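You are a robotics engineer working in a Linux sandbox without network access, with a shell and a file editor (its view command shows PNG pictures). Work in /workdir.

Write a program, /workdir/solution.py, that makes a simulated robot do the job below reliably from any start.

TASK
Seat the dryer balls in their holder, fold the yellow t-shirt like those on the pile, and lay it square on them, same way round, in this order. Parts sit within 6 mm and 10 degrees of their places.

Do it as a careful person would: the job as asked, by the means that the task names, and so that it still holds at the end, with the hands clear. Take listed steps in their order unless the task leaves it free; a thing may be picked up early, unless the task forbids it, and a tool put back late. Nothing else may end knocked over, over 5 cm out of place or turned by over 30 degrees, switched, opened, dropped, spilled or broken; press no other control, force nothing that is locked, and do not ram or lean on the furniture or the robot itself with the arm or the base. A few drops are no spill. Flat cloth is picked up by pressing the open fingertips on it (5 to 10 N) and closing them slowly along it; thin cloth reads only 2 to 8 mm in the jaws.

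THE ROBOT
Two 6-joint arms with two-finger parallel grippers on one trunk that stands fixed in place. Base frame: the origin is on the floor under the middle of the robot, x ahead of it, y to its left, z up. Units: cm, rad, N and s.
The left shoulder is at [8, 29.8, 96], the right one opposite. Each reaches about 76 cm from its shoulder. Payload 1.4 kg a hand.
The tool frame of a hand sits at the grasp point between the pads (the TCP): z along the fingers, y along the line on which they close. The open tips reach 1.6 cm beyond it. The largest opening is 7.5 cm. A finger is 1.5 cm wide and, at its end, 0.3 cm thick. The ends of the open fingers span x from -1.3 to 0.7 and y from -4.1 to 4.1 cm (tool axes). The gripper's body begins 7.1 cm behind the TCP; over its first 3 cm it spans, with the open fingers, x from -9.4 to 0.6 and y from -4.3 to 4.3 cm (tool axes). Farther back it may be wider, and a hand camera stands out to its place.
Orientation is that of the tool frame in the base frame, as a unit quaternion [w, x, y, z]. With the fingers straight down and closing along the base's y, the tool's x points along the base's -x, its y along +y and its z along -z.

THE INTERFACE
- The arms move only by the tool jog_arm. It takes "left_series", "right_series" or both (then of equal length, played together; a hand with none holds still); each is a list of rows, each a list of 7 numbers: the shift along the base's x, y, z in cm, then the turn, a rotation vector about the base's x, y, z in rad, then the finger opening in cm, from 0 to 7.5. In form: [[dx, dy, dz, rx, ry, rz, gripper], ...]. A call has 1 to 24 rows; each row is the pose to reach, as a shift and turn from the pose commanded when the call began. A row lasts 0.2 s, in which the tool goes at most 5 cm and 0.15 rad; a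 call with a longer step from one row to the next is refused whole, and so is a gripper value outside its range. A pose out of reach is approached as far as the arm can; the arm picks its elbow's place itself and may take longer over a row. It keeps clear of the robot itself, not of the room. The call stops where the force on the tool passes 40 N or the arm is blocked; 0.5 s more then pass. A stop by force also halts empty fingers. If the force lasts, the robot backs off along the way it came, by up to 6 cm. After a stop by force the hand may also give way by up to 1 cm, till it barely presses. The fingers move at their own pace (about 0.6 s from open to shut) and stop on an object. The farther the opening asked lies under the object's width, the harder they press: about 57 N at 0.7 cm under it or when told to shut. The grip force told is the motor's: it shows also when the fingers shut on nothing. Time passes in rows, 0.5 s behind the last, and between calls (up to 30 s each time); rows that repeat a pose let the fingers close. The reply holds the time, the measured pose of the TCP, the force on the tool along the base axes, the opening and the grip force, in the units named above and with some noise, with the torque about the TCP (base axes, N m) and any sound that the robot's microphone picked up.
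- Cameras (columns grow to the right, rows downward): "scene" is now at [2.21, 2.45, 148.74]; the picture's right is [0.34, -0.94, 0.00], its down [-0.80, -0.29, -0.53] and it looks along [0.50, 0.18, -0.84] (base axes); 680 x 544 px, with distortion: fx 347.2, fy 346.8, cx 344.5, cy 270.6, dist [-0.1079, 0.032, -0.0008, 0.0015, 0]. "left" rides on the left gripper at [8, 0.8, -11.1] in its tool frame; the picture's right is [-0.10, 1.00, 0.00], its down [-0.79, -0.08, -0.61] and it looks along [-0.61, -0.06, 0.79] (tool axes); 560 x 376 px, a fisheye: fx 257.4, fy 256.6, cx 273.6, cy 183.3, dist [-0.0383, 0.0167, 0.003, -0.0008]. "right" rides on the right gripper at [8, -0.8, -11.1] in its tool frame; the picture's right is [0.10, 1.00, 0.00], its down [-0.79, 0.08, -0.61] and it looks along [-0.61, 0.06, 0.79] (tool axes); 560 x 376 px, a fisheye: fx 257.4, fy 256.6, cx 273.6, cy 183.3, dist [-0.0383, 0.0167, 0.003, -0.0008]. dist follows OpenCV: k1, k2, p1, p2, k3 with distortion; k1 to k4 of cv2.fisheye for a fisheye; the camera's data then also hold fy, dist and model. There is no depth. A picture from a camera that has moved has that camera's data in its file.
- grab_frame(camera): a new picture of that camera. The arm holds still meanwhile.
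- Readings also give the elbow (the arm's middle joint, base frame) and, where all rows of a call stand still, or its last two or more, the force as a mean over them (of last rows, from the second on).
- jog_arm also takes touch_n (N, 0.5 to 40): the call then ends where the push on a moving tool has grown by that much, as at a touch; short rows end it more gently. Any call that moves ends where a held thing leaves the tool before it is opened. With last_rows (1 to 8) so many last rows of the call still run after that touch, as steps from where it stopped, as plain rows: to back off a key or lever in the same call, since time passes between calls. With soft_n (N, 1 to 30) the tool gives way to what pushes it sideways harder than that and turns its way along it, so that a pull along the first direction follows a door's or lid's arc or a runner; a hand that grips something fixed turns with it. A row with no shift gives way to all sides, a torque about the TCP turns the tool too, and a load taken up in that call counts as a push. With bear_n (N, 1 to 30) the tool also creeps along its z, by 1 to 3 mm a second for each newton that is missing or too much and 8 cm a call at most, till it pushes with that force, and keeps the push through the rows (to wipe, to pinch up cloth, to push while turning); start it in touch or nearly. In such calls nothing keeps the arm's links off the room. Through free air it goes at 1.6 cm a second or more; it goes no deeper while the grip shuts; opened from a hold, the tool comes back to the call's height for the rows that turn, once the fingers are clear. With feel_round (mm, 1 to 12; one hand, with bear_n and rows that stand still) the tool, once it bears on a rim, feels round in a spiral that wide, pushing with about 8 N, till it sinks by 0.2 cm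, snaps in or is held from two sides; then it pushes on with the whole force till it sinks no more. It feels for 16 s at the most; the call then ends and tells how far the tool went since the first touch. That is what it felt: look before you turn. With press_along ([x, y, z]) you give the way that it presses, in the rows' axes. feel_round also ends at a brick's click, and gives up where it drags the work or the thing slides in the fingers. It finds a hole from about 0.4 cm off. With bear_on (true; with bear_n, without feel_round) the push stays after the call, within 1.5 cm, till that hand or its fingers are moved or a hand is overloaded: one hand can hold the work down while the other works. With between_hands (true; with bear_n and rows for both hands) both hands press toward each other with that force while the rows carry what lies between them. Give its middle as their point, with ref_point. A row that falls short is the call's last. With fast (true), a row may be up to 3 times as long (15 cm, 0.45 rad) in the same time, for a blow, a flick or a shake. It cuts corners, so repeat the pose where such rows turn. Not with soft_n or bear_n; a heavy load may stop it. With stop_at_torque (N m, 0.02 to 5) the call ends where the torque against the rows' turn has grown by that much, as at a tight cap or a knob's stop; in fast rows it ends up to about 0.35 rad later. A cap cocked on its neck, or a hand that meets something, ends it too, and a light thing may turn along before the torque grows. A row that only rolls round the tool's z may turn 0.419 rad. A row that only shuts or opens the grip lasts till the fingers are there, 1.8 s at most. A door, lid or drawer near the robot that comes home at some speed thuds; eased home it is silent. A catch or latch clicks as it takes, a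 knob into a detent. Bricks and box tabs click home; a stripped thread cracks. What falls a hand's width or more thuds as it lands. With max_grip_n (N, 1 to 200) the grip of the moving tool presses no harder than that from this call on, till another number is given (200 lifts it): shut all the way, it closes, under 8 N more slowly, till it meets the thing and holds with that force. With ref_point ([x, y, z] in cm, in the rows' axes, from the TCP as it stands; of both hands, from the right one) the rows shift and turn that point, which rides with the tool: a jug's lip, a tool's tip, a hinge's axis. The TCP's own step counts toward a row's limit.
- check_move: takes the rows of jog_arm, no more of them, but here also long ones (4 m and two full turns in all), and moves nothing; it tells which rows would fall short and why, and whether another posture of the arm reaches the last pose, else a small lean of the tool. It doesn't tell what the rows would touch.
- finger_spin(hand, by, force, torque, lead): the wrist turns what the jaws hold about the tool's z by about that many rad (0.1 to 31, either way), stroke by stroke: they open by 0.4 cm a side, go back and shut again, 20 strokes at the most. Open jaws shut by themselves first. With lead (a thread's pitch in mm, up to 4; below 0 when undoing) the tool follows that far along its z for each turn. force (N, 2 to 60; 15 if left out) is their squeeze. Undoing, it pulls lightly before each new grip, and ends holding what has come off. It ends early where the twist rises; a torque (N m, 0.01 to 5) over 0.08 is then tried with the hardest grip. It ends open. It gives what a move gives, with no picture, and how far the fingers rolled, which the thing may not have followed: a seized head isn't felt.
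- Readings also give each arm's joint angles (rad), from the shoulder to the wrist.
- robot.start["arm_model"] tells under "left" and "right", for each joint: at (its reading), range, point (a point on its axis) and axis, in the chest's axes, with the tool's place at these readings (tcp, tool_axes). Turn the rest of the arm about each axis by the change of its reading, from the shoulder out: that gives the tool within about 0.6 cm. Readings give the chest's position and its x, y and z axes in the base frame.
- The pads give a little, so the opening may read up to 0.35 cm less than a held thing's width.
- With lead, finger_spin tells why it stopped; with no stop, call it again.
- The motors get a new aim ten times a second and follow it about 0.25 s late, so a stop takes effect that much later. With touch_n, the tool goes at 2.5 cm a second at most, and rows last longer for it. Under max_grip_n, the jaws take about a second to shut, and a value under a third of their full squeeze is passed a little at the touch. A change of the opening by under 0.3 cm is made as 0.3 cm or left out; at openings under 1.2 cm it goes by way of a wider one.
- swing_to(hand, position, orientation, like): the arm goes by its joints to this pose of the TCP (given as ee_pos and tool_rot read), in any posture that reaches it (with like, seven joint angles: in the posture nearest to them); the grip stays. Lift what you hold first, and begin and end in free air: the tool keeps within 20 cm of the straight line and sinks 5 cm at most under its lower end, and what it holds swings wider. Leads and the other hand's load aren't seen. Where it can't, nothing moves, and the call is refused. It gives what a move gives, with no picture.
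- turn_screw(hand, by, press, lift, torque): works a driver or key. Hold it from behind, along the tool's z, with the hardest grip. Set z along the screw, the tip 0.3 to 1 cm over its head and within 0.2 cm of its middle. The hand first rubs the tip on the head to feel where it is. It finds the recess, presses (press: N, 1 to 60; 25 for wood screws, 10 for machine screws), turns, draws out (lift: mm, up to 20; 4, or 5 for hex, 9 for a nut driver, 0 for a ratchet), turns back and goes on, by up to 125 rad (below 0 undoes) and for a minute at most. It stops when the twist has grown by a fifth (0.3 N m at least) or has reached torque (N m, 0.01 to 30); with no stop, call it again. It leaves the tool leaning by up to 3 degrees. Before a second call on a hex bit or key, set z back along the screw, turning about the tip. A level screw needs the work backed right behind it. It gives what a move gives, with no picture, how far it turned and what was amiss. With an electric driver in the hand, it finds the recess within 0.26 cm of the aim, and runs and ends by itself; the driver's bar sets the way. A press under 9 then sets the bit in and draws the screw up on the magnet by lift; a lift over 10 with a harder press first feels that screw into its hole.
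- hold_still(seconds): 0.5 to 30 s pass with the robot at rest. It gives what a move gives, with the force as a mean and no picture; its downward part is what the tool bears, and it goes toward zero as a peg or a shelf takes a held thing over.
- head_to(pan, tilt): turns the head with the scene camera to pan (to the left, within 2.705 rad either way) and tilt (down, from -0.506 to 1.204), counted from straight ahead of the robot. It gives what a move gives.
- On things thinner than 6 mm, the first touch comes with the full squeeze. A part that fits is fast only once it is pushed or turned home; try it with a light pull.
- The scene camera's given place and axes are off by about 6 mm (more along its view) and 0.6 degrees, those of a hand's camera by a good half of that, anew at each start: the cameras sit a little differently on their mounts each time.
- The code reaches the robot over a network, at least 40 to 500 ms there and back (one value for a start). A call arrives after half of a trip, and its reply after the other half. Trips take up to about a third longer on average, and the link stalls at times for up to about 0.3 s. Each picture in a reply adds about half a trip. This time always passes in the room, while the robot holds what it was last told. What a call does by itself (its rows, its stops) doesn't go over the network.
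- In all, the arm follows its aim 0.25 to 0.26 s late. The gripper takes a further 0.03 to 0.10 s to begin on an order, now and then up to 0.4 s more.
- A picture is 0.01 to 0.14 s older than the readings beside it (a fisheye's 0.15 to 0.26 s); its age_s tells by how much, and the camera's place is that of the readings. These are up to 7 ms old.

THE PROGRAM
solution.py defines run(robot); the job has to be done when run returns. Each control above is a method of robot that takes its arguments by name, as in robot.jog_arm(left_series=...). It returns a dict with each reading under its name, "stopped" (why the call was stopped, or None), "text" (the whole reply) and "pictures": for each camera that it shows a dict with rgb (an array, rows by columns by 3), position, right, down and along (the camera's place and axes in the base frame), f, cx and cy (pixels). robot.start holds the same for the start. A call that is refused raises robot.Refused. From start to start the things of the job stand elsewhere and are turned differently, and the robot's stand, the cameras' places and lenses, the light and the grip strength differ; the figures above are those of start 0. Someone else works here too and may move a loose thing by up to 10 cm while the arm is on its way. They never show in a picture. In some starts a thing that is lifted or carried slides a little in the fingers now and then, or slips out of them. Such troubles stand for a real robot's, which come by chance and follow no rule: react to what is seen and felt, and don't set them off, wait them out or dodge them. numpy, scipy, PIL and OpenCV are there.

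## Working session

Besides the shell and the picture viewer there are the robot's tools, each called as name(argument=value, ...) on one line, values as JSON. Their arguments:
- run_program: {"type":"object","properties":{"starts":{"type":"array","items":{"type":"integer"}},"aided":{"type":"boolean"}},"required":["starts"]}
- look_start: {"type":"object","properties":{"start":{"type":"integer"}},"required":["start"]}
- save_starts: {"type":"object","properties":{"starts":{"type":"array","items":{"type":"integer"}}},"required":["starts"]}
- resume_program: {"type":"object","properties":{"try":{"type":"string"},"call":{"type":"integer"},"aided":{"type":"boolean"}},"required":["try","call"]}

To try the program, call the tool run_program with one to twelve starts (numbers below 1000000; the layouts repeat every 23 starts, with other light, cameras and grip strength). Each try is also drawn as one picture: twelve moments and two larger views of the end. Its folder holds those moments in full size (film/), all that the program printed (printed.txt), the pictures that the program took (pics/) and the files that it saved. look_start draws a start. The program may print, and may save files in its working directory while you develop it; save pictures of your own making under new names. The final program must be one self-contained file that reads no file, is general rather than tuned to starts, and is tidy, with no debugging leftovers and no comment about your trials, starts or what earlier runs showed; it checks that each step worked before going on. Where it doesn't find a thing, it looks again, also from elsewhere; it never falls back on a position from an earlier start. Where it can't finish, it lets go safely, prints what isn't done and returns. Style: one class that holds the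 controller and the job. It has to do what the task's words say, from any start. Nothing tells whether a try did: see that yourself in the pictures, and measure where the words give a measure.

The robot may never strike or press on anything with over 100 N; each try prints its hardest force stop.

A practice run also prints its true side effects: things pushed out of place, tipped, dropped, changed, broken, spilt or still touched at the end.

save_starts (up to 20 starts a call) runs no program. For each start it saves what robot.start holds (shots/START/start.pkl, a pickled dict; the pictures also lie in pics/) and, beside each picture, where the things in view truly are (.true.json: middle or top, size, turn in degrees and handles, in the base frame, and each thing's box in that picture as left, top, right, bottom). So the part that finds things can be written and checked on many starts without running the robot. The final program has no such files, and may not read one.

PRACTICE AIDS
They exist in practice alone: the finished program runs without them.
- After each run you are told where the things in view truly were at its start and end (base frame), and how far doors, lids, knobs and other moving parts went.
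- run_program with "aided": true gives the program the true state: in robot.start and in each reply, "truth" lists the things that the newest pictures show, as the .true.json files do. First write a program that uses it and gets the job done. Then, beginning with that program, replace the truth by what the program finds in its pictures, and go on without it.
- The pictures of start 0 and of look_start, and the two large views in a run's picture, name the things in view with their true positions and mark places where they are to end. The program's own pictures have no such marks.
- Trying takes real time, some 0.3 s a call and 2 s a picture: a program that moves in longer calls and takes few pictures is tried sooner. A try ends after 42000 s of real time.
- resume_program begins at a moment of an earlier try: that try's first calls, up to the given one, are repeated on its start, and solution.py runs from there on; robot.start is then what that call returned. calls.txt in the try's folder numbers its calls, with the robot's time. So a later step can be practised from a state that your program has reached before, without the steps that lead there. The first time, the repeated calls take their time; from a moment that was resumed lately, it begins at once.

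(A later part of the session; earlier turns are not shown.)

```bash
cd /workdir; cat src/d_job.py | head -330
```

```text
    # ------------------------------------------------------------------ the dryer balls

    def survey(self):
        """Finds the table, the holder and the pile."""
        self.park(*HANDS)
        self.look()
        self.edge = self.edge or self.search(self.find_table, 'the table')
        self.holder = self.search_beside('left', self.find_holder, 'the ball holder')
        self.pile = self.search_beside('right', self.find_pile, 'the pile')
        block = placed(grid(1, 0.125) * HOLDER_HALF, self.holder.centre, self.holder.yaw)
        stack = placed(grid(1, 0.25) * (9.5, 8.8), self.pile.centre, self.pile.yaw)
        self.obstacles = np.r_[level(block, SEATED_Z + BALL_RADIUS), level(stack, PILE_TOP)]
        note('SURVEY', self.now['t'], round(time.time() - self.t0), 'edge', self.edge, 'holder', self.holder.centre, self.holder.yaw, self.holder.score, 'pile', self.pile.centre, self.pile.yaw, self.pile.score)  #DBG

    def seat_balls(self):
        """Fills the holder's cups, looking at the table anew before each ball."""
        for _ in range(14):
            self.survey()
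            if not self.holder.empty:
                return
            if self.holds_ball('left') or self.fetch_ball():
                self.seat_ball(max(self.holder.empty, key=lambda k: distance('left', self.holder.cups[k])))
        raise RuntimeError('the balls do not stay in their holder')

    def fetch_ball(self):
        """Takes a loose ball in the left hand, or brings it nearer with the right one."""
        balls = self.search(self.find_loose_balls, 'a loose dryer ball')
        ball = min(balls, key=lambda b: distance('left', b))
        shirt = self.find_shirt(TABLE + 1)
        clutter = np.concatenate([self.obstacles[:, :2], *([] if shirt is None else [shirt.points[::20]]),
                                  *(b[:2] + grid(2, 2) for b in balls if b is not ball)])
        note('BALL', ball, 'of', len(balls), 'cups', self.holder.empty, self.ball_scores, self.ball_rest)  #DBG
        if distance('left', ball) < max(56, distance('right', ball)):
            return self.take_ball('left', ball, clutter)
        if self.take_ball('right', ball, clutter):
            spots = vec(self.edge + 22, 0) + grid(14, 2)
            room = norm(spots[:, None] - clutter).min(1)
            cost = np.maximum(distance('left', spots), distance('right', spots)) + 5 * np.maximum(0, 8 - room)
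            place = at(spots[cost.argmin()] + self.shift_of('right'), BALL_Z + 0.5)
            rot = self.grip_rot('right', place, azimuth('right', place))
            self.move({'right': self.travel('right', at(place, 86), rot)})
            self.set_ball_down('right', place, rot)
        return False

    @staticmethod
    def grip_rot(hand, place, yaw):
        rot = within_reach(hand, place - UP, orient(yaw))
        if rot is None:
            raise RuntimeError('a ball or its place is out of reach')
        return rot

    def holds_ball(self, hand):
        return self.aim[hand][2] == BALL_GRIP and self.opening(hand) > BALL_GRIP + 0.2

    def take_ball(self, hand, ball, clutter):
        """Grips the ball, with the fingers clear of the clutter round it, and lifts it."""
        def crowding(yaw):
            fingers = ball[:2] + np.outer([4.1, -4.1], perp(toward(yaw)))
            return 30 * max(0, 2.5 - norm(fingers[:, None] - clutter).min())

        facing = azimuth(hand, ball)
        yaw = min(facing + np.arange(-90, 91, 15), key=lambda y: crowding(y) + 0.2 * abs(y - facing))
        place = ball + at(self.shift_of(hand), 0)
        rot = self.grip_rot(hand, place, yaw)
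        self.move({hand: self.travel(hand, place + 11 * UP, rot, 7.5) + [self.pose(hand, place + 5 * UP, rot)]})
        seen = self.ball_in_view(self.look_from(hand), place)
        if seen is not None and norm(seen - place) > 1.5:  # it may have been moved, and may still roll
            self.move({hand: [self.pose(hand, at(seen, place[2] + 5), rot, None, 1.5)]})
            again = self.ball_in_view(self.look_from(hand), at(seen, place[2]))
            seen = again if again is not None and norm((again - seen)[:2]) < 1 else None
        if seen is None:
            return False
        if norm(seen - place) < 3:
            self.learn_shift(hand, (seen - ball)[:2])
        tip = seen + rot.apply(BALL_TO_TIP)
        down = self.move({hand: [self.pose(hand, tip + 4 * UP, rot), self.pose(hand, tip, rot, None, 1.0)]}, free=False)
        note('  at ball', hand, self.tip(hand), 'want', tip, 'yaw', yaw - facing, 'tilt', tilt_of(rot), self.now[hand + '_contact_force'])  #DBG
        if not down or self.tip(hand)[2] > tip[2] + 1.8:  # a finger stands on something
            return False
        self.sag[hand] = self.tip(hand) - self.aim[hand][0]
        self.move({hand: [(tip, None, None)] + [(tip + 0.1 * k * UP, None, BALL_GRIP) for k in (1, 0, 1, 0)]
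                   + [self.pose(hand, at(tip, 86), rot)]})
        note('  holding', self.opening(hand), self.now[hand + '_grip_force'])  #DBG
        return self.holds_ball(hand)

    def seat_ball(self, index):
        """Takes the ball over a cup, looks from the hand where the holder is, and sets the ball in."""
        cup = self.holder.cups[index] + self.shift_of('left')
        facing = azimuth('left', cup)
        askew = (self.holder.yaw - facing + 90) % 180 - 90
        rot = self.grip_rot('left', at(cup, BALL_Z), facing + askew - np.clip(askew, -35, 35))
        self.move({'left': self.travel('left', at(cup, 86), rot) + [self.pose('left', at(cup, 81), rot)]})
        seen = self.holder_in_view(self.look_from('left')) if self.holds_ball('left') else None
        if seen is not None:
            self.set_ball_down('left', at(placed(CUPS[index], seen.centre, seen.yaw), SEATED_Z + 0.4), rot)

    def set_ball_down(self, hand, centre, rot):
        tip = centre + rot.apply(BALL_TO_TIP)
        self.move({hand: [self.pose(hand, tip + 3.5 * UP, rot), self.pose(hand, tip, rot, None, 1.2)]}, free=False)
        note('  down', self.tip(hand), 'want', tip, 'tilt', tilt_of(rot), self.now[hand + '_contact_force'], self.opening(hand))  #DBG
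        self.move({hand: [(tip + 0.1 * k * UP, None, 6.5) for k in (1, 0, 1)]
                   + [self.pose(hand, at(tip, 86), rot, None, 3)]})

    # ------------------------------------------------------------------ spreading the shirt

    def choose_lane(self):
        """Where the shirt is to lie, collar toward the robot: the y of its middle, the x of its hem."""
        x, y = self.obstacles[:, :2].T

        def cost(place):
            lane, hem = place
            gap = (abs(y - lane) - np.interp(hem - x, [-8, -2, 16.5, 20], [0, 17, 17, 23])).min()
            reach, overhang = np.hypot(hem - 7.5, 18 + abs(lane)), self.edge + SHIRT_LENGTH - hem
            return (4 * max(0, 1.0 - gap) + 0.3 * max(0, 5 - gap) + 0.04 * lane ** 2 + 0.6 * max(0, 63 - hem)
                    + np.interp(reach, (56, 63, 73), (0, 3, 45)) + np.interp(overhang, (0, 4, 14), (0, 1.5, 30)))

        self.lane, self.hem = min(itertools.product(np.arange(-20, 16.0), np.arange(58, 72.0)), key=cost)
        self.front = max(self.edge + 3.5, 28)
        note('LANE', self.lane, 'gap', (abs(y - self.lane) - np.interp(self.hem - x, [-8, -2, 16.5, 20], [0, 17, 17, 23])).min(), 'hem', self.hem, 'edge', self.edge, 'reach', np.hypot(self.hem - 7.5, 18 + abs(self.lane)))  #DBG

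    def turn_heap(self):
        """Slides the heap into the lane, its sleeve to the left and its collar to the right."""
        goal = vec(self.front + 12, self.lane)
        for height in (2.1, 1.8, 1.6):
            centre = self.shirt.points.mean(0)
            turn = (235 - heading(self.heap_ends()[1] - centre) + 90) % 360 - 90
            note('HEAP', centre, 'turn', turn, 'goal', goal)  #DBG
            if abs(turn) < 25 and norm(centre - goal) < 7:
                return
            hand = min(HANDS, key=lambda h: max(distance(h, centre), distance(h, goal)))
            ends = [at(point + self.shift_of(hand), TABLE + height) for point in (centre, goal)]
            turn = np.clip(1.15 * turn, -190, 190)
            yaw = (azimuth(hand, ends[0]) + azimuth(hand, ends[1]) - turn) / 2
            tilt = max(tilt_of(self.grip_rot(hand, end, y)) for end, y in zip(ends, (yaw, yaw + turn)))
            path = []
            for slid, turned in ((0, 0), (0.3, 0.1), (0.55, 0.35), (0.8, 0.65), (1, 1)):
                tip = ends[0] + slid * (ends[1] - ends[0])
                path.append(self.pose(hand, tip, leaning(tilt, azimuth(hand, tip)) * orient(yaw + turned * turn)))
            self.move({hand: self.travel(hand, ends[0] + 9 * UP, path[0][1], 7.5) + [(*path[0], 2.5)]})
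            self.move({hand: path[1:] + [self.pose(hand, ends[1] + 9 * UP, path[-1][1])]})
            self.park(hand)
            self.look_at_shirt(TABLE + 1)

    def lay_out(self, spots, across, profile, yaws, away, width=3.5):
        """Lifts the shirt by two spots and lays it down along a profile of (x, z); tells if it held.

        across gives each hand's distance to the left of the lane, away its move ahead and apart at the end.
        """
        routes = {hand: [at(spot, TABLE), at(spot, TABLE + 10)] + [vec(x, self.lane + y, z) for x, z in profile]
                  for hand, spot, y in zip(HANDS, spots, across)}
        note('LAY', spots, across)  #DBG
        poses = self.grasp(routes, dict(zip(HANDS, yaws)), width=width, span=60)
        if poses is None:
            return False
        if self.draw(poses, 0, None, 4.6):
            self.release(HANDS, (away[0], 0), away[1])
            return True
        self.draw({hand: [path[0], (path[0][0] - 8.5 * UP, path[0][1])] for hand, path in poses.items()}, 0, None, 3)
        self.release(HANDS)
        return False

    def shake_out_heap(self):
        """Lifts the heap by its sleeve and collar, so that it falls open."""
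        self.look_at_shirt(TABLE + 1)
        self.turn_heap()
        sleeve, collar = self.heap_ends()
        spots = [self.inside(sleeve, 1.2), collar + 2 * unit(self.shirt.points.mean(0) - collar)]
        near = self.front
        far = min(near + 34, 67)
        profile = [(far - 7, 112), (far, 106), (0.44 * near + 0.56 * far, 86), (near, TABLE + 1.2)]
        aside = np.clip(5 - self.room([(near + x, self.lane - 21) for x in (8, 16, 24)]).min(), 0, 4)
        return self.lay_out(spots, (aside + 9.5, aside - 9.5), profile, (30, 120), (-2, 2), width=4)

    def hang_by_sleeves(self, first):
        """Lifts the shirt by both sleeves and lays it down with the hem away from the robot."""
        outline = self.shirt.outline
        if first:
            beside = outline[norm(outline - self.outermost(outline, vec(-1.2, -1))) < 24]
            ends = [self.outermost(outline, vec(-1.2, 1)), self.outermost(beside, vec(0.3, -1))]
        else:
            ends = [self.outermost(outline, vec(-0.3, side)) for side in (1, -1)]
        spots = [self.inside(end, 1.0) for end in ends]
        across = (19.5 - np.maximum(0, norm(np.subtract(spots, ends)) - 2)) * (1, -1)
        near = self.front
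        far = min(near + 29, 67)
        profile = [(far - 7, 107), (far, 102), (near + 16, 85), (near, TABLE + 1.0)]
        return self.lay_out(spots, across, profile, (-45, 45), (0, 2.5))

    def hang_by_hem(self):
        """Lifts the shirt by the corners of its hem and draws it out flat, away from the robot."""
        frame = self.shirt_frame()
        outline = self.shirt.outline[self.in_frame(frame, self.shirt.outline)[:, 0] < 9]
        spots = [self.inside(self.outermost(outline, toward(frame.yaw + 180 + 45 * side), 0.2), 1.3)
                 for side in (1, -1)]
        near = max(self.hem - 44, 20)
        profile = [(near + 2, 114), (near, 104 if near < self.edge - 2 else 110),
                   (self.hem - 30, 96), (self.hem - 14, 83.5), (self.hem - 1, TABLE + 0.6)]
        half = min(norm(spots[0] - spots[1]) / 2 + 0.2, SHIRT_WIDTH / 2 - 0.8)
        return self.lay_out(spots, (half, -half), profile, (-75, 75), (1, 1), width=3.3)

    def side_edge(self, frame, hand, low, high):
        """How far the shirt reaches toward the hand's side between two distances from the hem."""
        a, b = self.in_frame(frame, self.shirt.points).T
        return (-SIDE[hand] * b[(a > low) & (a < high)]).max(initial=0)

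    def stroke_sleeve(self, frame, side, extent):
        """Holds the shirt down with one hand while the other skims a curled sleeve outward."""
        mirror, across = vec(1, -SIDE[side]), OTHER[side]
        stroke = placed([(26.5, b) for b in np.arange(np.clip(2 * extent - 27, 6, 9), 22.5)] * mirror,
                        frame.origin, frame.yaw)
        stroke = stroke[np.cumsum(self.room(stroke) < 3.5) == 0]
        note('STROKE', side, 'extent', extent, 'len', len(stroke))  #DBG
        if len(stroke) < 10:
            return
        anchor = at(placed((26.5, -6) * mirror, frame.origin, frame.yaw), TABLE)
        tips, rots = self.plan({side: level(stroke[[0, -1]], TABLE), across: [anchor] * 2},
                               {hand: frame.yaw - 180 - 75 * SIDE[hand] for hand in HANDS}, None, 30)
        targets = rots and self.touch_down(HANDS, tips, rots, 4.5)
        if targets:
            note('  touched', [(self.tip(h), self.now[h + '_contact_force']) for h in tips])  #DBG
            start, held = self.tip(side), self.tip(across)
            start[2] += np.interp(distance(side, start), (28, 40), (0.3, 0.1))  # a bent arm is stiffer
            end = start + at(stroke[-1] - stroke[0], 0)
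            pressed = at(targets[across], held[2] - 1.6 * np.interp(distance(across, held), *PRESS_DEPTH))
            self.move({side: [(start + UP, None, None, 0.7), (start, None, None, 0.5),
                              self.clear_pose(side, end, rots[side][2], 2)],
                       across: [(pressed, None, None)] * 3}, free=False)
            note('  stroked', [(self.tip(h), self.now[h + '_contact_force']) for h in tips])  #DBG
            self.move({side: [self.clear_pose(side, end + rise * UP, rots[side][2], 2.5) for rise in (3, 5, 7)],
                       across: [(pressed, None, None), (held + 1.5 * UP, None, None, 1.5),
                                (held + 7 * UP, None, None)]})
        self.park(*HANDS)
        self.look_at_shirt()

    def lies_flat(self):
        """The shirt's axes if it lies spread and straight, else None."""
        frame = self.body_frame(HANDS) if self.shirt.area > 0.85 * SHIRT_AREA else None
        return frame if frame and frame.misfit < 0.43 and abs(frame.yaw - 180) < 15 else None

    def open_sleeves(self, frame):
        """Strokes out the sleeves that lie curled; tells if the shirt still lies flat."""
        for side in HANDS:
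            extent = self.side_edge(frame, side, 24, 30)
            if extent < 18.9:
                self.stroke_sleeve(frame, side, extent)
                frame = self.lies_flat()
                if frame is None:
                    return False
        return True

    def spread_shirt(self):
        """Brings the shirt from its heap to lying flat in the lane."""
        last = None
        for _ in range(12):
            self.look_at_shirt()
            frame = self.lies_flat()
            if frame and self.open_sleeves(frame):
                return
            if self.shirt.area < 0.4 * SHIRT_AREA:
                last = 'heap' if self.shake_out_heap() else None
            elif frame or last == 'sleeves':
                last = 'hem' if self.hang_by_hem() else 'sleeves'
            else:
                last = 'sleeves' if self.hang_by_sleeves(first=last == 'heap') else last
        raise RuntimeError('the t-shirt does not come to lie flat')

    # ------------------------------------------------------------------ folding the shirt

    def fold_spots(self, frame, side):
        """Where that side's hand pinches the hem's corner, and the other one the sleeve."""
        spots = self.shirt.xy[self.shirt.depth > 1.4]
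        a, b = (self.in_frame(frame, spots) * (1, -SIDE[side])).T
        hindrance = 3 * np.maximum(0, 3.5 - self.room(spots)) + 3 * np.maximum(0, self.edge + 2.5 - spots[:, 0])
        corner = 0.7 * a - b + 1.5 * np.maximum(0, distance(side, spots) - 63)
        sleeve = 0.4 * abs(a - 28.5) - b + 3 * np.maximum(0, distance(OTHER[side], spots) - 63.5)
        return {side: spots[(corner + hindrance).argmin()], OTHER[side]: spots[(sleeve + hindrance).argmin()]}

    def fold_routes(self, frame, side, spots, lines):
        """Each hand's way over the fold line. The sleeve's has three more points, to where it waits."""
        mirror, routes = vec(1, -SIDE[side]), {}
        for hand, spot in spots.items():
            a, b = self.in_frame(frame, spot) * mirror
            if hand == side:
                end = min(2 * lines[hand] + 3.2 - b, b - 6)
                route = arc(b, end, 4, (35, 80, 130)) + [(end, 1.8)]
            else:
                end = min(2 * lines[hand] + 7 - b, lines[hand] - 4, b - 6)
                wait = np.clip(b - 8.5, end + 2, 12.5)
                route = arc(b, wait, 5.2, (45, 105)) + [(wait, 2.8)]
                route += [(min(y, wait - 0.5), z) for y, z in arc(b, end, 6.2, (80, 110, 140))] + [(end, 2.6)]
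            routes[hand] = [at(placed((a, y) * mirror, frame.origin, frame.yaw), TABLE + z)
                            for y, z in [(b, 0)] + route]
            note('SIDE', side, hand, a, b, end, 'r', distance(hand, spot))  #DBG
        return routes

    def draw_fold_in(self, frame, side, poses, lines):
        """Watches a side's fold, and draws each hand on until the fold lies on that hand's line.

        A pinch drags the whole shirt a little; its other edge shows by how much.
        """
        inward, stations = at(placed((0, SIDE[side]), 0, frame.yaw), 0), np.arange(6, 33, 2)
        for limit in (4, 2.5):
            a, b = self.yellow_in(frame)
            dragged = frame.other_edge - (SIDE[side] * b[abs(a - 4) < 3]).max(initial=0)
            edges = vec(*((-SIDE[side] * b[abs(a - station) < 1]).max(initial=0) for station in stations))
            edges -= max(dragged, -1) if abs(dragged) < 3.5 else 1
            seen = edges > max(np.percentile(edges, 75) - 2.5, 4)
            note('  fold edge', edges, 'dragged', dragged, [self.tip(h) for h in poses])  #DBG
            if seen.sum() < 6:
                return
            fold = np.polyfit(stations[seen], edges[seen], 1)
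            more = {hand: np.clip(2 * (np.polyval(fold, 4 if hand == side else 28) - line), 0, limit)
                    for hand, line in lines.items() if hand in poses}
            note('  more', more, lines)  #DBG
            if max(more.values()) < 0.8:
                return
            poses = {hand: [(path[-1][0] + more[hand] * inward, path[-1][1])] for hand, path in poses.items()}
            if not self.draw(poses, 0, None, 1.5):
                return

    def fold_side(self, frame, side, lines):
        """Folds one side in to the hands' lines. The sleeve is first turned out of the other arm's way."""
        across, inward = OTHER[side], placed((0, SIDE[side]), 0, frame.yaw)
        spots = {hand: spot for hand, spot in self.fold_spots(frame, side).items() if hand in lines}
        routes = self.fold_routes(frame, side, spots, lines)
        together = {hand: route[-5:] for hand, route in routes.items()}
        tips, rots = self.plan(together, {hand: azimuth(hand, route[0]) for hand, route in together.items()}, None, 30)
        if rots is None:
            return
```

```bash
cd /workdir; cat src/d_job.py | sed -n 331,600p
```

```text
        poses = {}
        if across in lines:
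            lifted = self.grasp({across: routes[across][:4]}, {across: azimuth(across, spots[across])}, width=3.2)
            if lifted is None:
                return
            sleeve = list(zip(tips[across][1:-1] - tips[across][1] + lifted[across][-1][0], rots[across][1:-1]))
            self.draw({across: lifted[across][:-1] + sleeve[:1]}, 0, None, 3)
            poses[across] = sleeve[1:]
        if side in lines and self.holds_cloth(poses):
            poses.update(self.take_hold({side: spots[side]}, tips, rots, 3.2) or {})
        if self.holds_cloth(lines) and self.draw(poses, 0, None, 2.5):
            self.draw_fold_in(frame, side, poses, lines)
        if poses:
            self.release(poses, 2.5 * inward, brush=True)

    def bring_near(self, frame, hand, spot, gap):
        """Slides the shirt toward a hand that cannot reach a spot on it, up to that gap from other things."""
        way = vec(0, SIDE[hand])
        far, *holds = placed([spot, (28, 4), (5, -1)] * vec(1, -SIDE[hand]), frame.origin, frame.yaw)
        leading, gone = self.shirt.outline[(self.shirt.outline - frame.origin) @ way > 0], 0
        while distance(hand, far + gone * way) > 61 and self.room(leading + gone * way).min() > gap:
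            gone += 0.5
        if gone > 1 and distance(hand, far) > 63.5:
            spots = dict(zip((hand, OTHER[hand]), holds))
            self.slide(spots, {h: azimuth(h, hold) for h, hold in spots.items()}, gone * way)
            self.look_at_shirt()

    def fold_sides(self):
        """Folds both sides in, so that a straight strip is left. The second makes up for the first's error."""
        order = HANDS if self.lane < 0 else HANDS[::-1]
        for k, (side, farthest, gap) in enumerate(zip(order, ((3.5, 12.3), (28.5, -20.5)), (1, 2.5))):
            self.bring_near(self.body_frame(order[k:]), order[0], farthest, gap)
            frame = self.body_frame(order[k:])
            parts, lines = {side: (1, 7), OTHER[side]: (24, 32)}, {side: HEM_LINE, OTHER[side]: SLEEVE_LINE}
            frame.other_edge = self.side_edge(frame, OTHER[side], *parts[side])
            for hand in HANDS if k else ():
                error = lines[hand] - self.side_edge(frame, OTHER[side], *parts[hand])
                lines[hand] += np.clip(0.7 * error, -1.2, 1.2)
            for _ in range(3):
                self.fold_side(frame, side, lines)
                self.look_at_shirt()
                note('  edges', vec(*(self.side_edge(frame, side, k - 1, k + 1) for k in range(2, 33, 2))), vec(*(self.side_edge(frame, OTHER[side], k - 1, k + 1) for k in (2, 9, 18, 28))))  #DBG
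                dragged = max(frame.other_edge - self.side_edge(frame, OTHER[side], *parts[side]), -1)
                excess = {hand: self.side_edge(frame, side, *parts[hand]) - dragged - line
                          for hand, line in lines.items()}
                note('  excess', excess)  #DBG
                lines = {hand: line for hand, line in lines.items() if excess[hand] > 2}
                if not lines:
                    break
            if max(excess.values()) > 4:
                raise RuntimeError('a side of the t-shirt does not fold in')

    def shoulder_spots(self, frame):
        """Where to pinch the strip on either side of its collar: far enough apart for both hands."""
        left, right = (self.side_edge(frame, hand, frame.length - 7, frame.length - 4) for hand in HANDS)
        half, spots = np.clip((left + right) / 2 - 1.7, 5.0, 7.0), {}
        for hand in HANDS:
            line = placed([(a, (right - left) / 2 - SIDE[hand] * half) for a in frame.length - np.arange(0, 4, 0.1)],
                          frame.origin, frame.yaw)
            depths = self.depth_in_shirt(line)
            spots[hand] = line[np.argmax(depths >= min(0.1, depths.max()))] - 2.4 * toward(frame.yaw)
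        return spots

    def fold_in_half(self, frame):
        """Lifts the strip by its shoulders, draws it nearer, and lays them over on the hem."""
        nearest = frame.origin[0] - max(frame.length, SHIRT_LENGTH) + 2.8
        short = max(self.edge + 3.6, 26.5) - nearest
        if short > 0:
            spots = {hand: placed((14, -5.8 * SIDE[hand]), frame.origin, frame.yaw) for hand in HANDS}
            yaws = {hand: frame.yaw - 180 - 55 * SIDE[hand] for hand in HANDS}
            return self.slide(spots, yaws, -min(short + 1.5, 12) * toward(frame.yaw))
        pull = max(0, min(frame.origin[0] - 57, nearest - 24, frame.origin[0] - self.edge - 23))
        routes, spots = {}, self.shoulder_spots(frame)
        for hand, spot in spots.items():
            start, b = self.in_frame(frame, spot)
            end = pull + frame.length - start
            route = [(start + min(pull, 1.5) - 0.5, 4), (start + pull - 2.2, 7)]
            route += arc(start + pull, end, 10, (60, 90, 120, 150)) + [(end, 2.6)]
            taut = b - SIDE[hand] * np.linspace(0.6, 1.3, len(route))
            routes[hand] = [at(spot, TABLE)] + [at(placed((a, y), frame.origin, frame.yaw), TABLE + z)
                                                for (a, z), y in zip(route, taut)]
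            note('HALF', hand, frame.length, 'pull', pull, start, b)  #DBG
        poses = self.grasp(routes, {hand: frame.yaw - 180 - 75 * SIDE[hand] for hand in HANDS}, None, 4.2, 15)
        if poses is None:
            return None
        if self.draw(poses, 0, 2, 3.5):
            a, b = self.yellow_in(frame)
            hem = self.hem_line(a, b)
            corners = np.percentile(b[a < hem + 4], (1, 99))
            note('  hem', hem - pull, corners)  #DBG
            middle = self.in_frame(frame, (spots['left'] + spots['right']) / 2)[1]
            offset = np.clip((hem - pull, corners.mean() - middle - 0.2), -3, 3)
            self.draw(poses, 2, None, 3.5, placed(offset, 0, frame.yaw))
        return self.release(HANDS, (4, 0), 1, brush=True)

    def fold_shirt(self):
        self.choose_lane()
        self.spread_shirt()
        self.fold_sides()
        for _ in range(4):
            self.fold_in_half(self.axis_frame())
            self.look_at_shirt(TABLE + 0.8)
            self.packet_frame(0)  #DBG
            if np.ptp(self.shirt.points[:, 0]) < 28:
                return
        raise RuntimeError('the t-shirt does not fold in half')

    # ------------------------------------------------------------------ the pile

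    def corner_of_fold(self, packet, side, centre):
        """A spot in a corner of the fold, its place with the shirt's middle at centre, and the way to that."""
        spot = self.inside(placed(vec(-packet.length, SIDE[side] * packet.width) / 2, packet.origin, packet.yaw), 1.1)
        goal = placed(self.in_frame(packet, spot), centre, self.pile.yaw)
        return spot, goal, unit(centre - goal)

    @staticmethod
    def landing(goal, back):
        """The last points of a corner's way down onto the pile."""
        return [at(goal + k * back, PILE_TOP + z) for k, z in ((4.5, 7.5), (1.5, 3), (0, 1.5))]

    def look_at_stack(self):
        """The folded shirt on the pile, with how far it lies off and askew."""
        self.look_at_shirt(PILE_TOP + 1.2)
        packet = self.packet_frame(self.pile.yaw)
        packet.off, packet.askew = packet.origin - self.pile.centre, packet.yaw - self.pile.yaw
        note('WATCH', placed(packet.off, 0, -self.pile.yaw), packet.askew, packet.length, packet.width)  #DBG
        return packet

    def drag_onto_pile(self, packet, far_tilt):
        """Lifts the folded shirt by the right corner of its fold and draws it onto the pile.

        It aims a little short of the place, since pulling can only bring the shirt nearer to a corner.
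        Where the way leads far out, the hand leans from the pinch on, so as not to twist the corner later.
        """
        pile = self.pile
        spot, goal, back = self.corner_of_fold(packet, 'right', placed((2.5, 0.1), pile.centre, pile.yaw))
        first, turn = heading(spot - packet.origin), wrap(pile.yaw - packet.yaw)
        turn = min(turn, 0.8 * turn)  # the way to the pile turns the shirt to the left by itself
        points, headings, gone = towing_path(
            spot, first, goal + 6.3 * back, first + turn,
            lambda p: (distance('right', p) < 68.5) & (p[:, 0] < self.edge + TABLE_DEPTH - 7))
        points[:, 0] = np.minimum(points[:, 0], self.edge + TABLE_DEPTH - 5)
        heights = np.minimum(np.interp(gone, (0, 6, 14), (4.5, 9, 15)),
                             np.interp(gone[-1] - gone, (22, 32), (14.5, 13)))
        route = [at(spot, TABLE), *level(points, TABLE + heights), *self.landing(goal, back)]
        lean = leaning(np.interp(distance('right', points).max(), (50, 60), (0, far_tilt)), first + 90)
        turns = [about_z(angle - first) * lean for angle in (first, *headings, first + turn, first + turn)]
        turns.append(about_z(turn))
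        note('DRAG', spot, goal, 'turn', turn, 'lift', 14.5, 'lean', np.degrees(lean.magnitude()))  #DBG
        poses = self.grasp({'right': route}, {'right': wrap(first + 90)}, turns, width=4, roll=6)
        if poses is None:
            return False
        held = self.draw(poses, 0, None, 2.5) and self.square_on_pile(poses, back)
        self.release(['right'], -1.5 * back, brush=True)
        return held

    @staticmethod
    def correction(packet, side, back):
        """How far to draw a corner out along its diagonal, and to swing it round the shirt.

        A swing turns and shifts the shirt at once; it weighs the two, unless the other corner can undo the shift.
        """
        shifted = min(SIDE[side] * packet.off @ perp(back), 0.5)
        return np.clip(packet.off @ back, -1, 6), np.clip(0.175 * packet.askew - 0.65 * SIDE[side] * shifted, -3, 3)

    def square_on_pile(self, poses, back):
        """Looks how the held shirt lies on the pile, and lifts, draws and lays its corner till it is square."""
        moved = np.zeros(2)
        for slight in (0.75, 1.0, 1.3):  # each further swing may raise a pleat
            pull, swing = self.correction(self.look_at_stack(), 'right', back)
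            if pull < 0.9 and abs(swing) < slight:
                break
            moved += swing * perp(back) - (pull - 0.4) * back
            if not self.draw(poses, -3, None, 2, moved):
                return False
        return True

    def gain_of_pull(self, packet, side):
        """How much nearer to their places the shirt's corners would come by a pull at that one."""
        back = toward(self.pile.yaw - 45 * SIDE[side])
        pull, swing = self.correction(packet, side, back)
        off, askew = packet.off - max(pull, 0) * back + 0.45 * swing * perp(back), packet.askew - 3.8 * swing
        return np.hypot(norm(packet.off), 0.22 * packet.askew) - np.hypot(norm(off), 0.22 * askew)

    def pull_into_place(self, packet, side):
        """Pulls the shirt on the pile by one corner of its fold."""
        spot, _, back = self.corner_of_fold(packet, side, self.pile.centre)
        pull, swing = self.correction(packet, side, back)
        goal, facing = spot + swing * perp(back) - pull * back, azimuth('right', spot)
        note('PULL', side, spot, goal)  #DBG
        poses = self.grasp({'right': [at(spot, PILE_TOP), *self.landing(goal, back)]},
                           {'right': facing + (heading(back) - facing) % 180 - 90}, None, 3.3, 45)
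        if poses is not None:
            self.draw(poses, 0, None, 2)
            self.release(['right'], -1.5 * back, brush=True)

    def stack_shirt(self):
        """Draws the folded shirt onto the pile, and pulls at its corners till it lies square."""
        self.seat_balls()  # finds the pile anew, and makes sure that the balls are still in place
        for yaw, far_tilt in ((0, 25), (self.pile.yaw / 2, 0), (self.pile.yaw / 2, 0)):
            self.look_at_shirt(TABLE + 1.2)
            packet = self.packet_frame(yaw)
            if norm(packet.origin - self.pile.centre) < 15 or self.drag_onto_pile(packet, far_tilt):
                break
        packet = self.look_at_stack()
        for _ in range(3):
            side = max(HANDS, key=lambda corner: self.gain_of_pull(packet, corner))
            if self.gain_of_pull(packet, side) < (0.9 if norm(packet.off) < 2 else 0.5) or norm(packet.off) > 18:
                break
            self.pull_into_place(packet, side)
            packet = self.look_at_stack()
        note('RESULT', placed(packet.off, 0, -self.pile.yaw), packet.askew, packet.length, packet.width)  #DBG
        if norm(packet.off) > 2.5 or abs(packet.askew) > 10 or max(packet.length, packet.width) > 23:
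            raise RuntimeError('the t-shirt does not lie square on the pile')

    # ------------------------------------------------------------------ the whole job

    def let_go(self):
        """Sets down what the hands still hold and takes them away."""
        for hand in HANDS:
            if self.holds_ball(hand):
                place = vec(self.edge + 8, 15 * SIDE[hand], BALL_Z + 0.5)
                rot = orient(azimuth(hand, place))
                self.move({hand: self.travel(hand, at(place, 86), rot)})
                self.set_ball_down(hand, place, rot)
        self.move({hand: [(None, None, 6.5)] * 3 for hand in HANDS})
        self.park(*HANDS)

    def run(self):
        steps = [('seat the dryer balls', self.seat_balls), ('fold the t-shirt', self.fold_shirt),
                 ('lay it on the pile', self.stack_shirt)]
        self.now = self.robot.head_to(pan=0.0, tilt=HEAD_TILT)
        steps = trial(self, steps)  #DBG
        for done, (_, step) in enumerate(steps):
            try:
                step()
            except (RuntimeError, ValueError, IndexError, self.robot.Refused) as trouble:
                self.let_go()
                print(f'Not done: {", ".join(name for name, _ in steps[done:])}; {trouble}.')
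                note('FAILED', trouble)  #DBG
                return
        print('Done.')


def trial(job, steps): return steps  #DBG
def run(robot):
    LaundryJob(robot).run()
```

```bash
cd /workdir; cat src/b_move.py
```

```text
class LaundryJob:
    """The robot's controller and the job it does."""

    def __init__(self, robot):
        self.robot, self.now = robot, robot.start
        self.aim = {hand: (self.tip(hand), self.rot(hand), min(self.opening(hand), 7.5)) for hand in HANDS}
        self.sag = {hand: np.zeros(3) for hand in HANDS}  # reading less command
        self.shift = {}  # for each hand: reading less place in the scene picture
        self.wide = set()  # hands that rest far out to the side
        self.obstacles = np.empty((0, 3))
        self.scene = self.edge = self.holder = self.pile = self.shirt = self.lane = self.hem = self.front = None
        self.t0 = time.time()  #DBG

    # ------------------------------------------------------------------ moving

    def rot(self, hand):
        return Rot.from_quat(np.roll(self.now[hand + '_tool_rot'], -1))

    def tip(self, hand):
        return self.now[hand + '_ee_pos'] + self.rot(hand).apply(TIP)

    def opening(self, hand):
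        return self.now[hand + '_opening']

    def shift_of(self, hand):
        """The hand's known offset from the scene picture, or else the other hand's."""
        return self.shift.get(hand, next(iter(self.shift.values()), np.zeros(2)))

    def learn_shift(self, hand, seen):
        self.shift[hand] = 0.4 * self.shift.get(hand, seen) + 0.6 * seen

    def series(self, poses):
        """The rows of jog_arm for each hand's poses."""
        rows = {hand + '_series': [] for hand in poses}
        for hand, path in poses.items():
            origin, turn = self.aim[hand][0] - self.aim[hand][1].apply(TIP), np.zeros(3)
            for tip, rot, grip in path:
                short = (rot * self.aim[hand][1].inv()).as_rotvec()
                turn = min(short, short - 2 * np.pi * unit(short), key=lambda way: norm(way - turn))
                rows[hand + '_series'].append(np.r_[tip - rot.apply(TIP) - origin, turn, grip].tolist())
        return rows

    def steps(self, paths, speed):
        """The way points, cut into steps that fit a row and keep the hands in time."""
        poses = {hand: [self.aim[hand]] for hand in paths}
        for stage in zip(*paths.values()):
            legs, count = {}, 1
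            for hand, (tip, rot, grip, *pace) in zip(paths, stage):
                start = poses[hand][-1]
                way = np.zeros(3) if tip is None else tip - self.sag[hand] - start[0]
                turn = np.zeros(3) if rot is None else (rot * start[1].inv()).as_rotvec()
                legs[hand] = start, way, turn, start[2] if grip is None else grip
                count = max(count, int(np.ceil(max(norm(way) / min(speed, *pace, 4.7), norm(turn) / 0.14))))
            for hand, (start, way, turn, grip) in legs.items():
                poses[hand] += [(start[0] + way * k, Rot.from_rotvec(turn * k) * start[1], grip)
                                for k in np.arange(1, count + 1) / count]
        return {hand: path[1:] for hand, path in poses.items()}

    def move(self, paths, speed=4.7, free=True):
        """Takes the hands through their way points (tip, rot, opening[, speed]); None keeps a value.

        free tells that the hands end in the air. Returns False if they ran into something or lost the cloth.
        """
        poses = self.steps(paths, speed)
        while any(poses.values()):
            part = {hand: path[:24] for hand, path in poses.items()}
            self.now = self.robot.jog_arm(**self.series(part))
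            done, stopped = len(part[next(iter(part))]), self.now['stopped']
            if stopped:
                done = 1 + np.argmin(sum(norm([pose[0] for pose in path] - self.tip(hand))
                                         for hand, path in part.items()))
            self.aim.update({hand: path[done - 1] for hand, path in part.items()})
            poses = {hand: path[done:] for hand, path in poses.items()}
            if stopped or any('reach' in key for key in self.now):
                note('  STOPPED', self.now['t'], stopped, [(k, v) for k, v in self.now.items() if 'reach' in k], [self.tip(h) for h in paths])  #DBG
                for hand in paths:
                    self.aim[hand] = (self.tip(hand) - self.sag[hand], self.rot(hand), self.aim[hand][2])
                if stopped and ('left the' not in stopped or min(map(self.opening, paths)) < 0.1):
                    return False
                poses = self.steps({hand: [(tip + self.sag[hand], rot, grip) for tip, rot, grip in path]
                                    for hand, path in poses.items()}, 4.7)
        for hand in paths if free else ():
            tip, rot, grip = self.aim[hand]
            self.sag[hand] = self.tip(hand) - tip
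            if (self.rot(hand) * rot.inv()).magnitude() > 0.1:
                note('  ROT OFF', hand, (self.rot(hand) * rot.inv()).magnitude())  #DBG
                self.aim[hand] = (tip, self.rot(hand), grip)
        return True

    @staticmethod
    def pose(hand, tip, rot, opening=None, *speed):
        """A way point that is tilted further where reach needs it, and clear of the trunk."""
        tilted = within_reach(hand, tip, rot) if posture(hand, tip, rot)[0] < 0.03 else None
        rot = rot if tilted is None else tilted
        return (tip + vec(max(0, 1.3 - trunk_gap(tip, rot)), 0, 0), rot, opening, *speed)

    def travel(self, hand, tip, rot, opening=None, start=None):
        """Way points round the shoulder to a pose in the air, which keep the wrist off its stop."""
        first, last = (vec(azimuth(hand, point), distance(hand, point), point[2],
                           *(about_z(-azimuth(hand, point)) * turned * DOWN.inv()).as_rotvec())
                       for point, turned, *_ in (start or self.aim[hand], (tip, rot)))
        points = []
        for angle, radius, z, *turn in first + np.outer([1 / 3, 2 / 3], last - first):
            between = at(shoulder(hand)[:2] + max(radius, 24) * toward(angle), max(z, min(max(first[2], last[2]), 90)))
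            points.append(self.pose(hand, between, about_z(angle) * Rot.from_rotvec(turn) * DOWN))
        return points + [self.pose(hand, tip, rot, opening)]

    def park(self, *hands):
        """Lifts the hands and takes them out of the scene camera's way; one by one if they meet."""
        for group in [hands] + [[hand] for hand in hands * 2]:
            paths = {}
            for hand in group:
                rest = vec(12, 48 * SIDE[hand], 100) if hand in self.wide else vec(19, 42 * SIDE[hand], 100)
                if norm(self.tip(hand) - rest) > 4:
                    lifted = self.pose(hand, at(self.tip(hand), max(self.tip(hand)[2], 86)), self.aim[hand][1])
                    paths[hand] = [lifted] + self.travel(hand, rest, orient(azimuth(hand, rest), 9), start=lifted)
            if paths:
                if group is not hands: note('  PARK AGAIN', group, self.tip(group[0]))  #DBG
                self.move(paths)

    def room(self, points):
        """How far the points lie from the holder and the pile."""
        return cKDTree(self.obstacles[:, :2]).query(points)[0]

    def headroom(self, tip, rot):
        """How far the gripper's body and camera stay above the table and what stands on it."""
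        corners = tip + rot.apply(BULK)
        near = norm(corners[:, None, :2] - self.obstacles[:, :2]) < 3
        return np.min(corners[:, 2] - np.max(near * self.obstacles[:, 2], axis=1, initial=TABLE))

    def clear_pose(self, hand, tip, rot, *speed):
        """A way point that is in reach, raised where the gripper's bulk needs it."""
        rise = max(0, 1.2 - self.headroom(*self.pose(hand, tip, rot)[:2]))
        return self.pose(hand, tip + rise * UP, rot, None, *speed)

    def stances(self, hand, tips, yaw, turns, span):
        """Ways to hold a hand along the tips, each as cost, orientations and points on the arm.

        tips[1] is where it takes hold; turns tells how the hand is to be turned at each tip.
        """
        found = []
        airborne = bool(tips[1][2] > TABLE + 2)
        tilts = (0, 10, 20, 28, 36, 43) + (50,) * airborne
        for swing, tilt in itertools.product(range(-span, span + 1, 15), tilts):
            upright = orient(yaw + swing, tilt)
            first = turns[1] * upright
            if posture(hand, tips[1], first)[0] < 0.04 or trunk_gap(tips[1], first) < 1:
                continue
            rots = [first if k == 1 else within_reach(hand, tip, turn * upright)
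                    for k, (tip, turn) in enumerate(zip(tips, turns))]
            if all(rot is not None for rot in rots):
                margins, bodies = zip(*(posture(hand, *pose) for pose in zip(tips, rots)))
                low = np.maximum(0, 1.2 + 0.8 * (tips[:, 2] < TABLE + 1.5) - vec(*map(self.headroom, tips, rots)))
                cost = abs(swing) + (0.01 if airborne else 0.04) * tilt ** 2
                cost += 300 * max(0, 0.1 - min(margins)) + 25 * low[1] + 20 * low.max()
                found.append((cost, rots, np.array(bodies)))
        return found

    def choose_stance(self, tips, yaws, turns, span):
        """The best orientations along each hand's tips that are in reach and keep the arms apart."""
        ranked = []
        for choice in itertools.product(*(self.stances(h, tips[h], yaws[h], turns, span) for h in tips)):
            apart = norm(choice[0][2][:, :, None] - choice[-1][2][:, None]) - ARM_RADII[:, None] - ARM_RADII
            gap = apart.min() if len(choice) == 2 else 99
            ranked.append((sum(stance[0] for stance in choice) + 15 * max(0, 4.5 - gap), gap, choice))
        narrowest = -1
        for _, gap, choice in sorted(ranked, key=lambda entry: entry[0]):
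            cost = _  #DBG
            if gap < narrowest:
                continue
            rots = {hand: stance[1] for hand, stance in zip(tips, choice)}
            ways = {h: self.travel(h, tips[h][0], rots[h][0])
                    + [self.pose(h, *pose) for pose in zip(tips[h][1:], rots[h][1:])] for h in tips}
            rows = self.series({h: [(*pose[:2], 4) for pose in way] for h, way in ways.items()})
            verdict = self.robot.check_move(**rows)['text']
            if 'short' not in verdict:
                note('  stance', [(round(heading(-r[1].apply([1, 0, 0]))), round(tilt_of(r[1])), round(tilt_of(r[-2]))) for r in rots.values()], 'gap', gap, 'cost', cost)  #DBG
                return rots
            note('   refused, gap', gap, 'cost', cost, verdict[:300])  #DBG
            narrowest = gap + 0.5 if len(choice) == 2 else 0
        note('  NO STANCE', [t[1] for t in tips.values()])  #DBG
        return None

    # ------------------------------------------------------------------ handling cloth

    def plan(self, routes, yaws, turns, span):
        """Each hand's tips and orientations along its route, with a pose in the air at either end."""
        tips = {hand: np.array([route[0] + 8 * UP, *route, route[-1] + 7 * UP]) + at(self.shift_of(hand), 0)
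                for hand, route in routes.items()}
        for hand, path in tips.items():
            path[:, 2] += np.interp(distance(hand, path), *DROOP)
        turns = turns or [Rot.identity()] * len(routes[next(iter(routes))])
        return tips, self.choose_stance(tips, yaws, [turns[0], *turns, turns[-1]], span)

    def touch_down(self, hands, tips, rots, width):
        """Takes the open hands to their first spots and down, until each lags behind: it touches.

        Returns where they were sent last, or None if they did not get there.
        """
        self.move({hand: self.travel(hand, tips[hand][0], rots[hand][0], width)
                   + [(tips[hand][1] + 3 * UP, rots[hand][1], width, 3.5)]
                   for hand in hands})
        if max(norm(self.tip(hand) - tips[hand][1] - 3 * UP) for hand in hands) > 4:
            note('  NOT THERE', [self.tip(h) for h in hands])  #DBG
            return None
        targets = {hand: tips[hand][1] + (0.012 * tilt_of(rots[hand][1]) - 0.9) * UP for hand in hands}
        self.move({hand: [(target + 1.4 * UP, None, None, 1.5), (target, None, None, 0.7)]
                   for hand, target in targets.items()}, free=False)
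        for _ in range(4):
            hovering = [hand for hand in targets if self.tip(hand)[2] - targets[hand][2] < 0.5]
            if not hovering:
                break
            targets.update({hand: targets[hand] - 0.8 * UP for hand in hovering})
            self.move({hand: [(targets[hand], None, None, 0.7)] for hand in hovering}, free=False)
        return targets

    def slide(self, spots, yaws, way):
        """Presses the open fingertips on the cloth at the spots, and slides it over the table."""
        tips, rots = self.plan({hand: [at(spot, TABLE), at(spot + way, TABLE)] for hand, spot in spots.items()},
                               yaws, None, 30)
        note('SLIDE', spots, way)  #DBG
        if rots and self.touch_down(spots, tips, rots, 4):
            note('  touched', [(self.tip(h), self.now[h + '_contact_force']) for h in spots])  #DBG
            paths, goals, aims = {}, {hand: self.tip(hand) + at(way, 0) for hand in spots}, {}
            for hand, goal in goals.items():
                first, last = 0.7 * np.interp(distance(hand, tips[hand][1:3]), *PRESS_DEPTH)
                aims[hand] = goal - last * UP
                paths[hand] = [(self.tip(hand) - first * UP, None, None, 0.7), (aims[hand], rots[hand][2], None, 1.2)]
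            for _ in range(3):
                self.move(paths, free=False)
                lags = {hand: at(goal - self.tip(hand), 0) for hand, goal in goals.items()}
                note('  slid', lags, [(self.now[h + '_contact_force'], round(self.tip(h)[2], 1)) for h in spots])  #DBG
                if max(map(norm, lags.values())) < 0.6:
                    break
                aims = {hand: aims[hand] + np.clip(lags[hand], -2, 2) for hand in spots}
                paths = {hand: [(aim, None, None, 1.2)] for hand, aim in aims.items()}
            self.move({hand: [(goal + 0.3 * UP, None, None, 1), (goal + 2 * UP, None, None, 1.5),
                              (goal + 7 * UP, rots[hand][3], None)] for hand, goal in goals.items()})
        self.park(*spots)

    def pinch(self, spots, tips, rots, width, firmer=0.0):
        """Presses the open fingertips on the cloth at the spots and closes them along it.

        Returns by how much each hand had to be moved from its planned tip to get there.
        """
        targets = self.touch_down(spots, tips, rots, width)
        if targets is None:
            return {}
        paths, offsets = {}, {}
        for hand, spot in spots.items():
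            seen, tilt = self.seen_shift(hand), tilt_of(rots[hand][1])
            if seen is not None and tilt < 15:
                self.learn_shift(hand, seen)
            shift, out = self.shift_of(hand), unit(rots[hand][1].apply(UP)[:2])
            if seen is not None:  # the lower the camera is, the less it tells of distance
                farther, credible = (seen - shift) @ out, np.interp(tilt, (10, 22, 40), (3, 0.8, 0))
                shift = seen + (np.clip(farther, -credible, credible) - farther) * out
            goal = spot[:2] + shift + 0.6 * min(1, tilt / 20) * out
            offsets[hand] = at(goal - tips[hand][1][:2], 0.6 * np.clip(self.tip(hand)[2] - tips[hand][1][2], -1, 1))
            ahead = toward(azimuth(hand, goal))
            skid = 0.015 * tilt * max(0, out @ ahead) * ahead
            touch = at(targets[hand][:2] + goal - skid - self.tip(hand)[:2], self.tip(hand)[2])
            note('  touch', hand, self.tip(hand), 'target', targets[hand], 'goal', goal, self.now[hand + '_contact_force'])  #DBG
            pressed = touch - (np.interp(distance(hand, goal), *PRESS_DEPTH) + firmer) * UP
            paths[hand] = [(at(targets[hand], touch[2] + 1.2), None, None), (touch + 1.2 * UP, None, None, 1),
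                           (touch + 0.4 * UP, None, None), (pressed + 0.3 * UP, None, None, 0.8)]
            closing = [*np.arange(width - 0.8, 1.2, -0.8), 0, 0, 0]
            paths[hand] += [(pressed - 0.2 * (k % 2) * UP, None, gap) for k, gap in enumerate(closing)]
        self.move(paths, free=False)
        for hand in spots: note('  closed', hand, self.now['t'], self.tip(hand), self.now[hand + '_contact_force'], self.opening(hand))  #DBG
        return offsets

    def holds_cloth(self, hands):
        return all(self.aim[hand][2] == 0 and 0.08 < self.opening(hand) < 2.5 for hand in hands)

    def rolled(self, rot, spot, angle):
        """The orientation rolled so that the outer finger stands lower, and no edge slips under it."""
        closing = unit(rot.apply((0, 1, 0))[:2])
        inward = max(closing, -closing, key=lambda way: self.depth_in_shirt(spot + 1.5 * way[None])[0])
        return leaning(angle, heading(inward)) * rot

    def take_hold(self, spots, tips, rots, width, roll=0):
        """Pinches the cloth at the spots; deeper in it, firmer and more rolled where that fails.

        Returns each hand's poses along the rest of its tips, or None if the cloth was not caught.
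        """
        offsets, missed = {}, spots
        for again in (0, 1):
            grips = {hand: (rots[hand][0], self.rolled(rots[hand][1], spot, roll + 6 * again))
                     for hand, spot in missed.items()}
            offsets.update(self.pinch(missed, tips, grips, width, 0.5 * again))
            missed = {hand: self.inside(spot, self.depth_in_shirt(spot[None])[0] + 0.6)
                      for hand, spot in spots.items() if not self.holds_cloth([hand])}
            if not missed:
                return {hand: list(zip(tips[hand][2:-1] + offsets[hand], rots[hand][2:-1])) for hand in spots}
            if again or not offsets:
                break
            self.move({hand: [(self.tip(hand) + 3 * UP, None, None, 1.5)] for hand in missed})
        self.release(spots)
        return None

    def grasp(self, routes, yaws, turns=None, width=3.5, span=30, roll=0):
        """Takes hold of the cloth at the start of each hand's route; returns what take_hold does."""
        tips, rots = self.plan(routes, yaws, turns, span)
        spots = {hand: route[0][:2] for hand, route in routes.items()}
        return rots and self.take_hold(spots, tips, rots, width, roll)

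    def draw(self, poses, first, last, speed, offset=(0, 0)):
        """Takes the cloth through a slice of the poses, moved by the offset; tells if it is still held."""
        paths = {hand: [self.clear_pose(hand, tip + at(offset, 0), rot) for tip, rot in path[first:last]]
                 for hand, path in poses.items()}
        for path in paths.values() if last is None else ():
            path[-1] += (0.7 * speed,)
        held = self.move(paths, speed, free=False) and self.holds_cloth(poses)
        note('  drawn', held, self.now['t'], [(self.tip(h), self.opening(h), self.now[h + '_contact_force']) for h in poses])  #DBG
        return held

    def release(self, hands, away=(0, 0), apart=0.0, brush=False):
        """Lets go of the cloth and parks the hands, which first move that way and apart.

        With brush they do so before they rise, and so unroll the end that they held.
        """
        paths = {}
        for hand in hands:
            tip, rot = self.aim[hand][0] + self.sag[hand], self.aim[hand][1]
            tip[2] = max(tip[2], self.tip(hand)[2] - 0.2)
            aside = vec(away[0], away[1] + SIDE[hand] * apart, 0)
            if brush:
                paths[hand] = [(tip, None, 2.0)] * 3 + [self.clear_pose(hand, tip + aside, rot, 1.5)]
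            else:
                paths[hand] = [(tip + 0.2 * k * UP, None, 3.0) for k in (1, 2, 3)]
            paths[hand] += [self.clear_pose(hand, tip + rise * UP + aside, rot, pace)
                            for rise, pace in ((2, 2), (7, 3.5))]
        self.move(paths)
        self.park(*hands)
```

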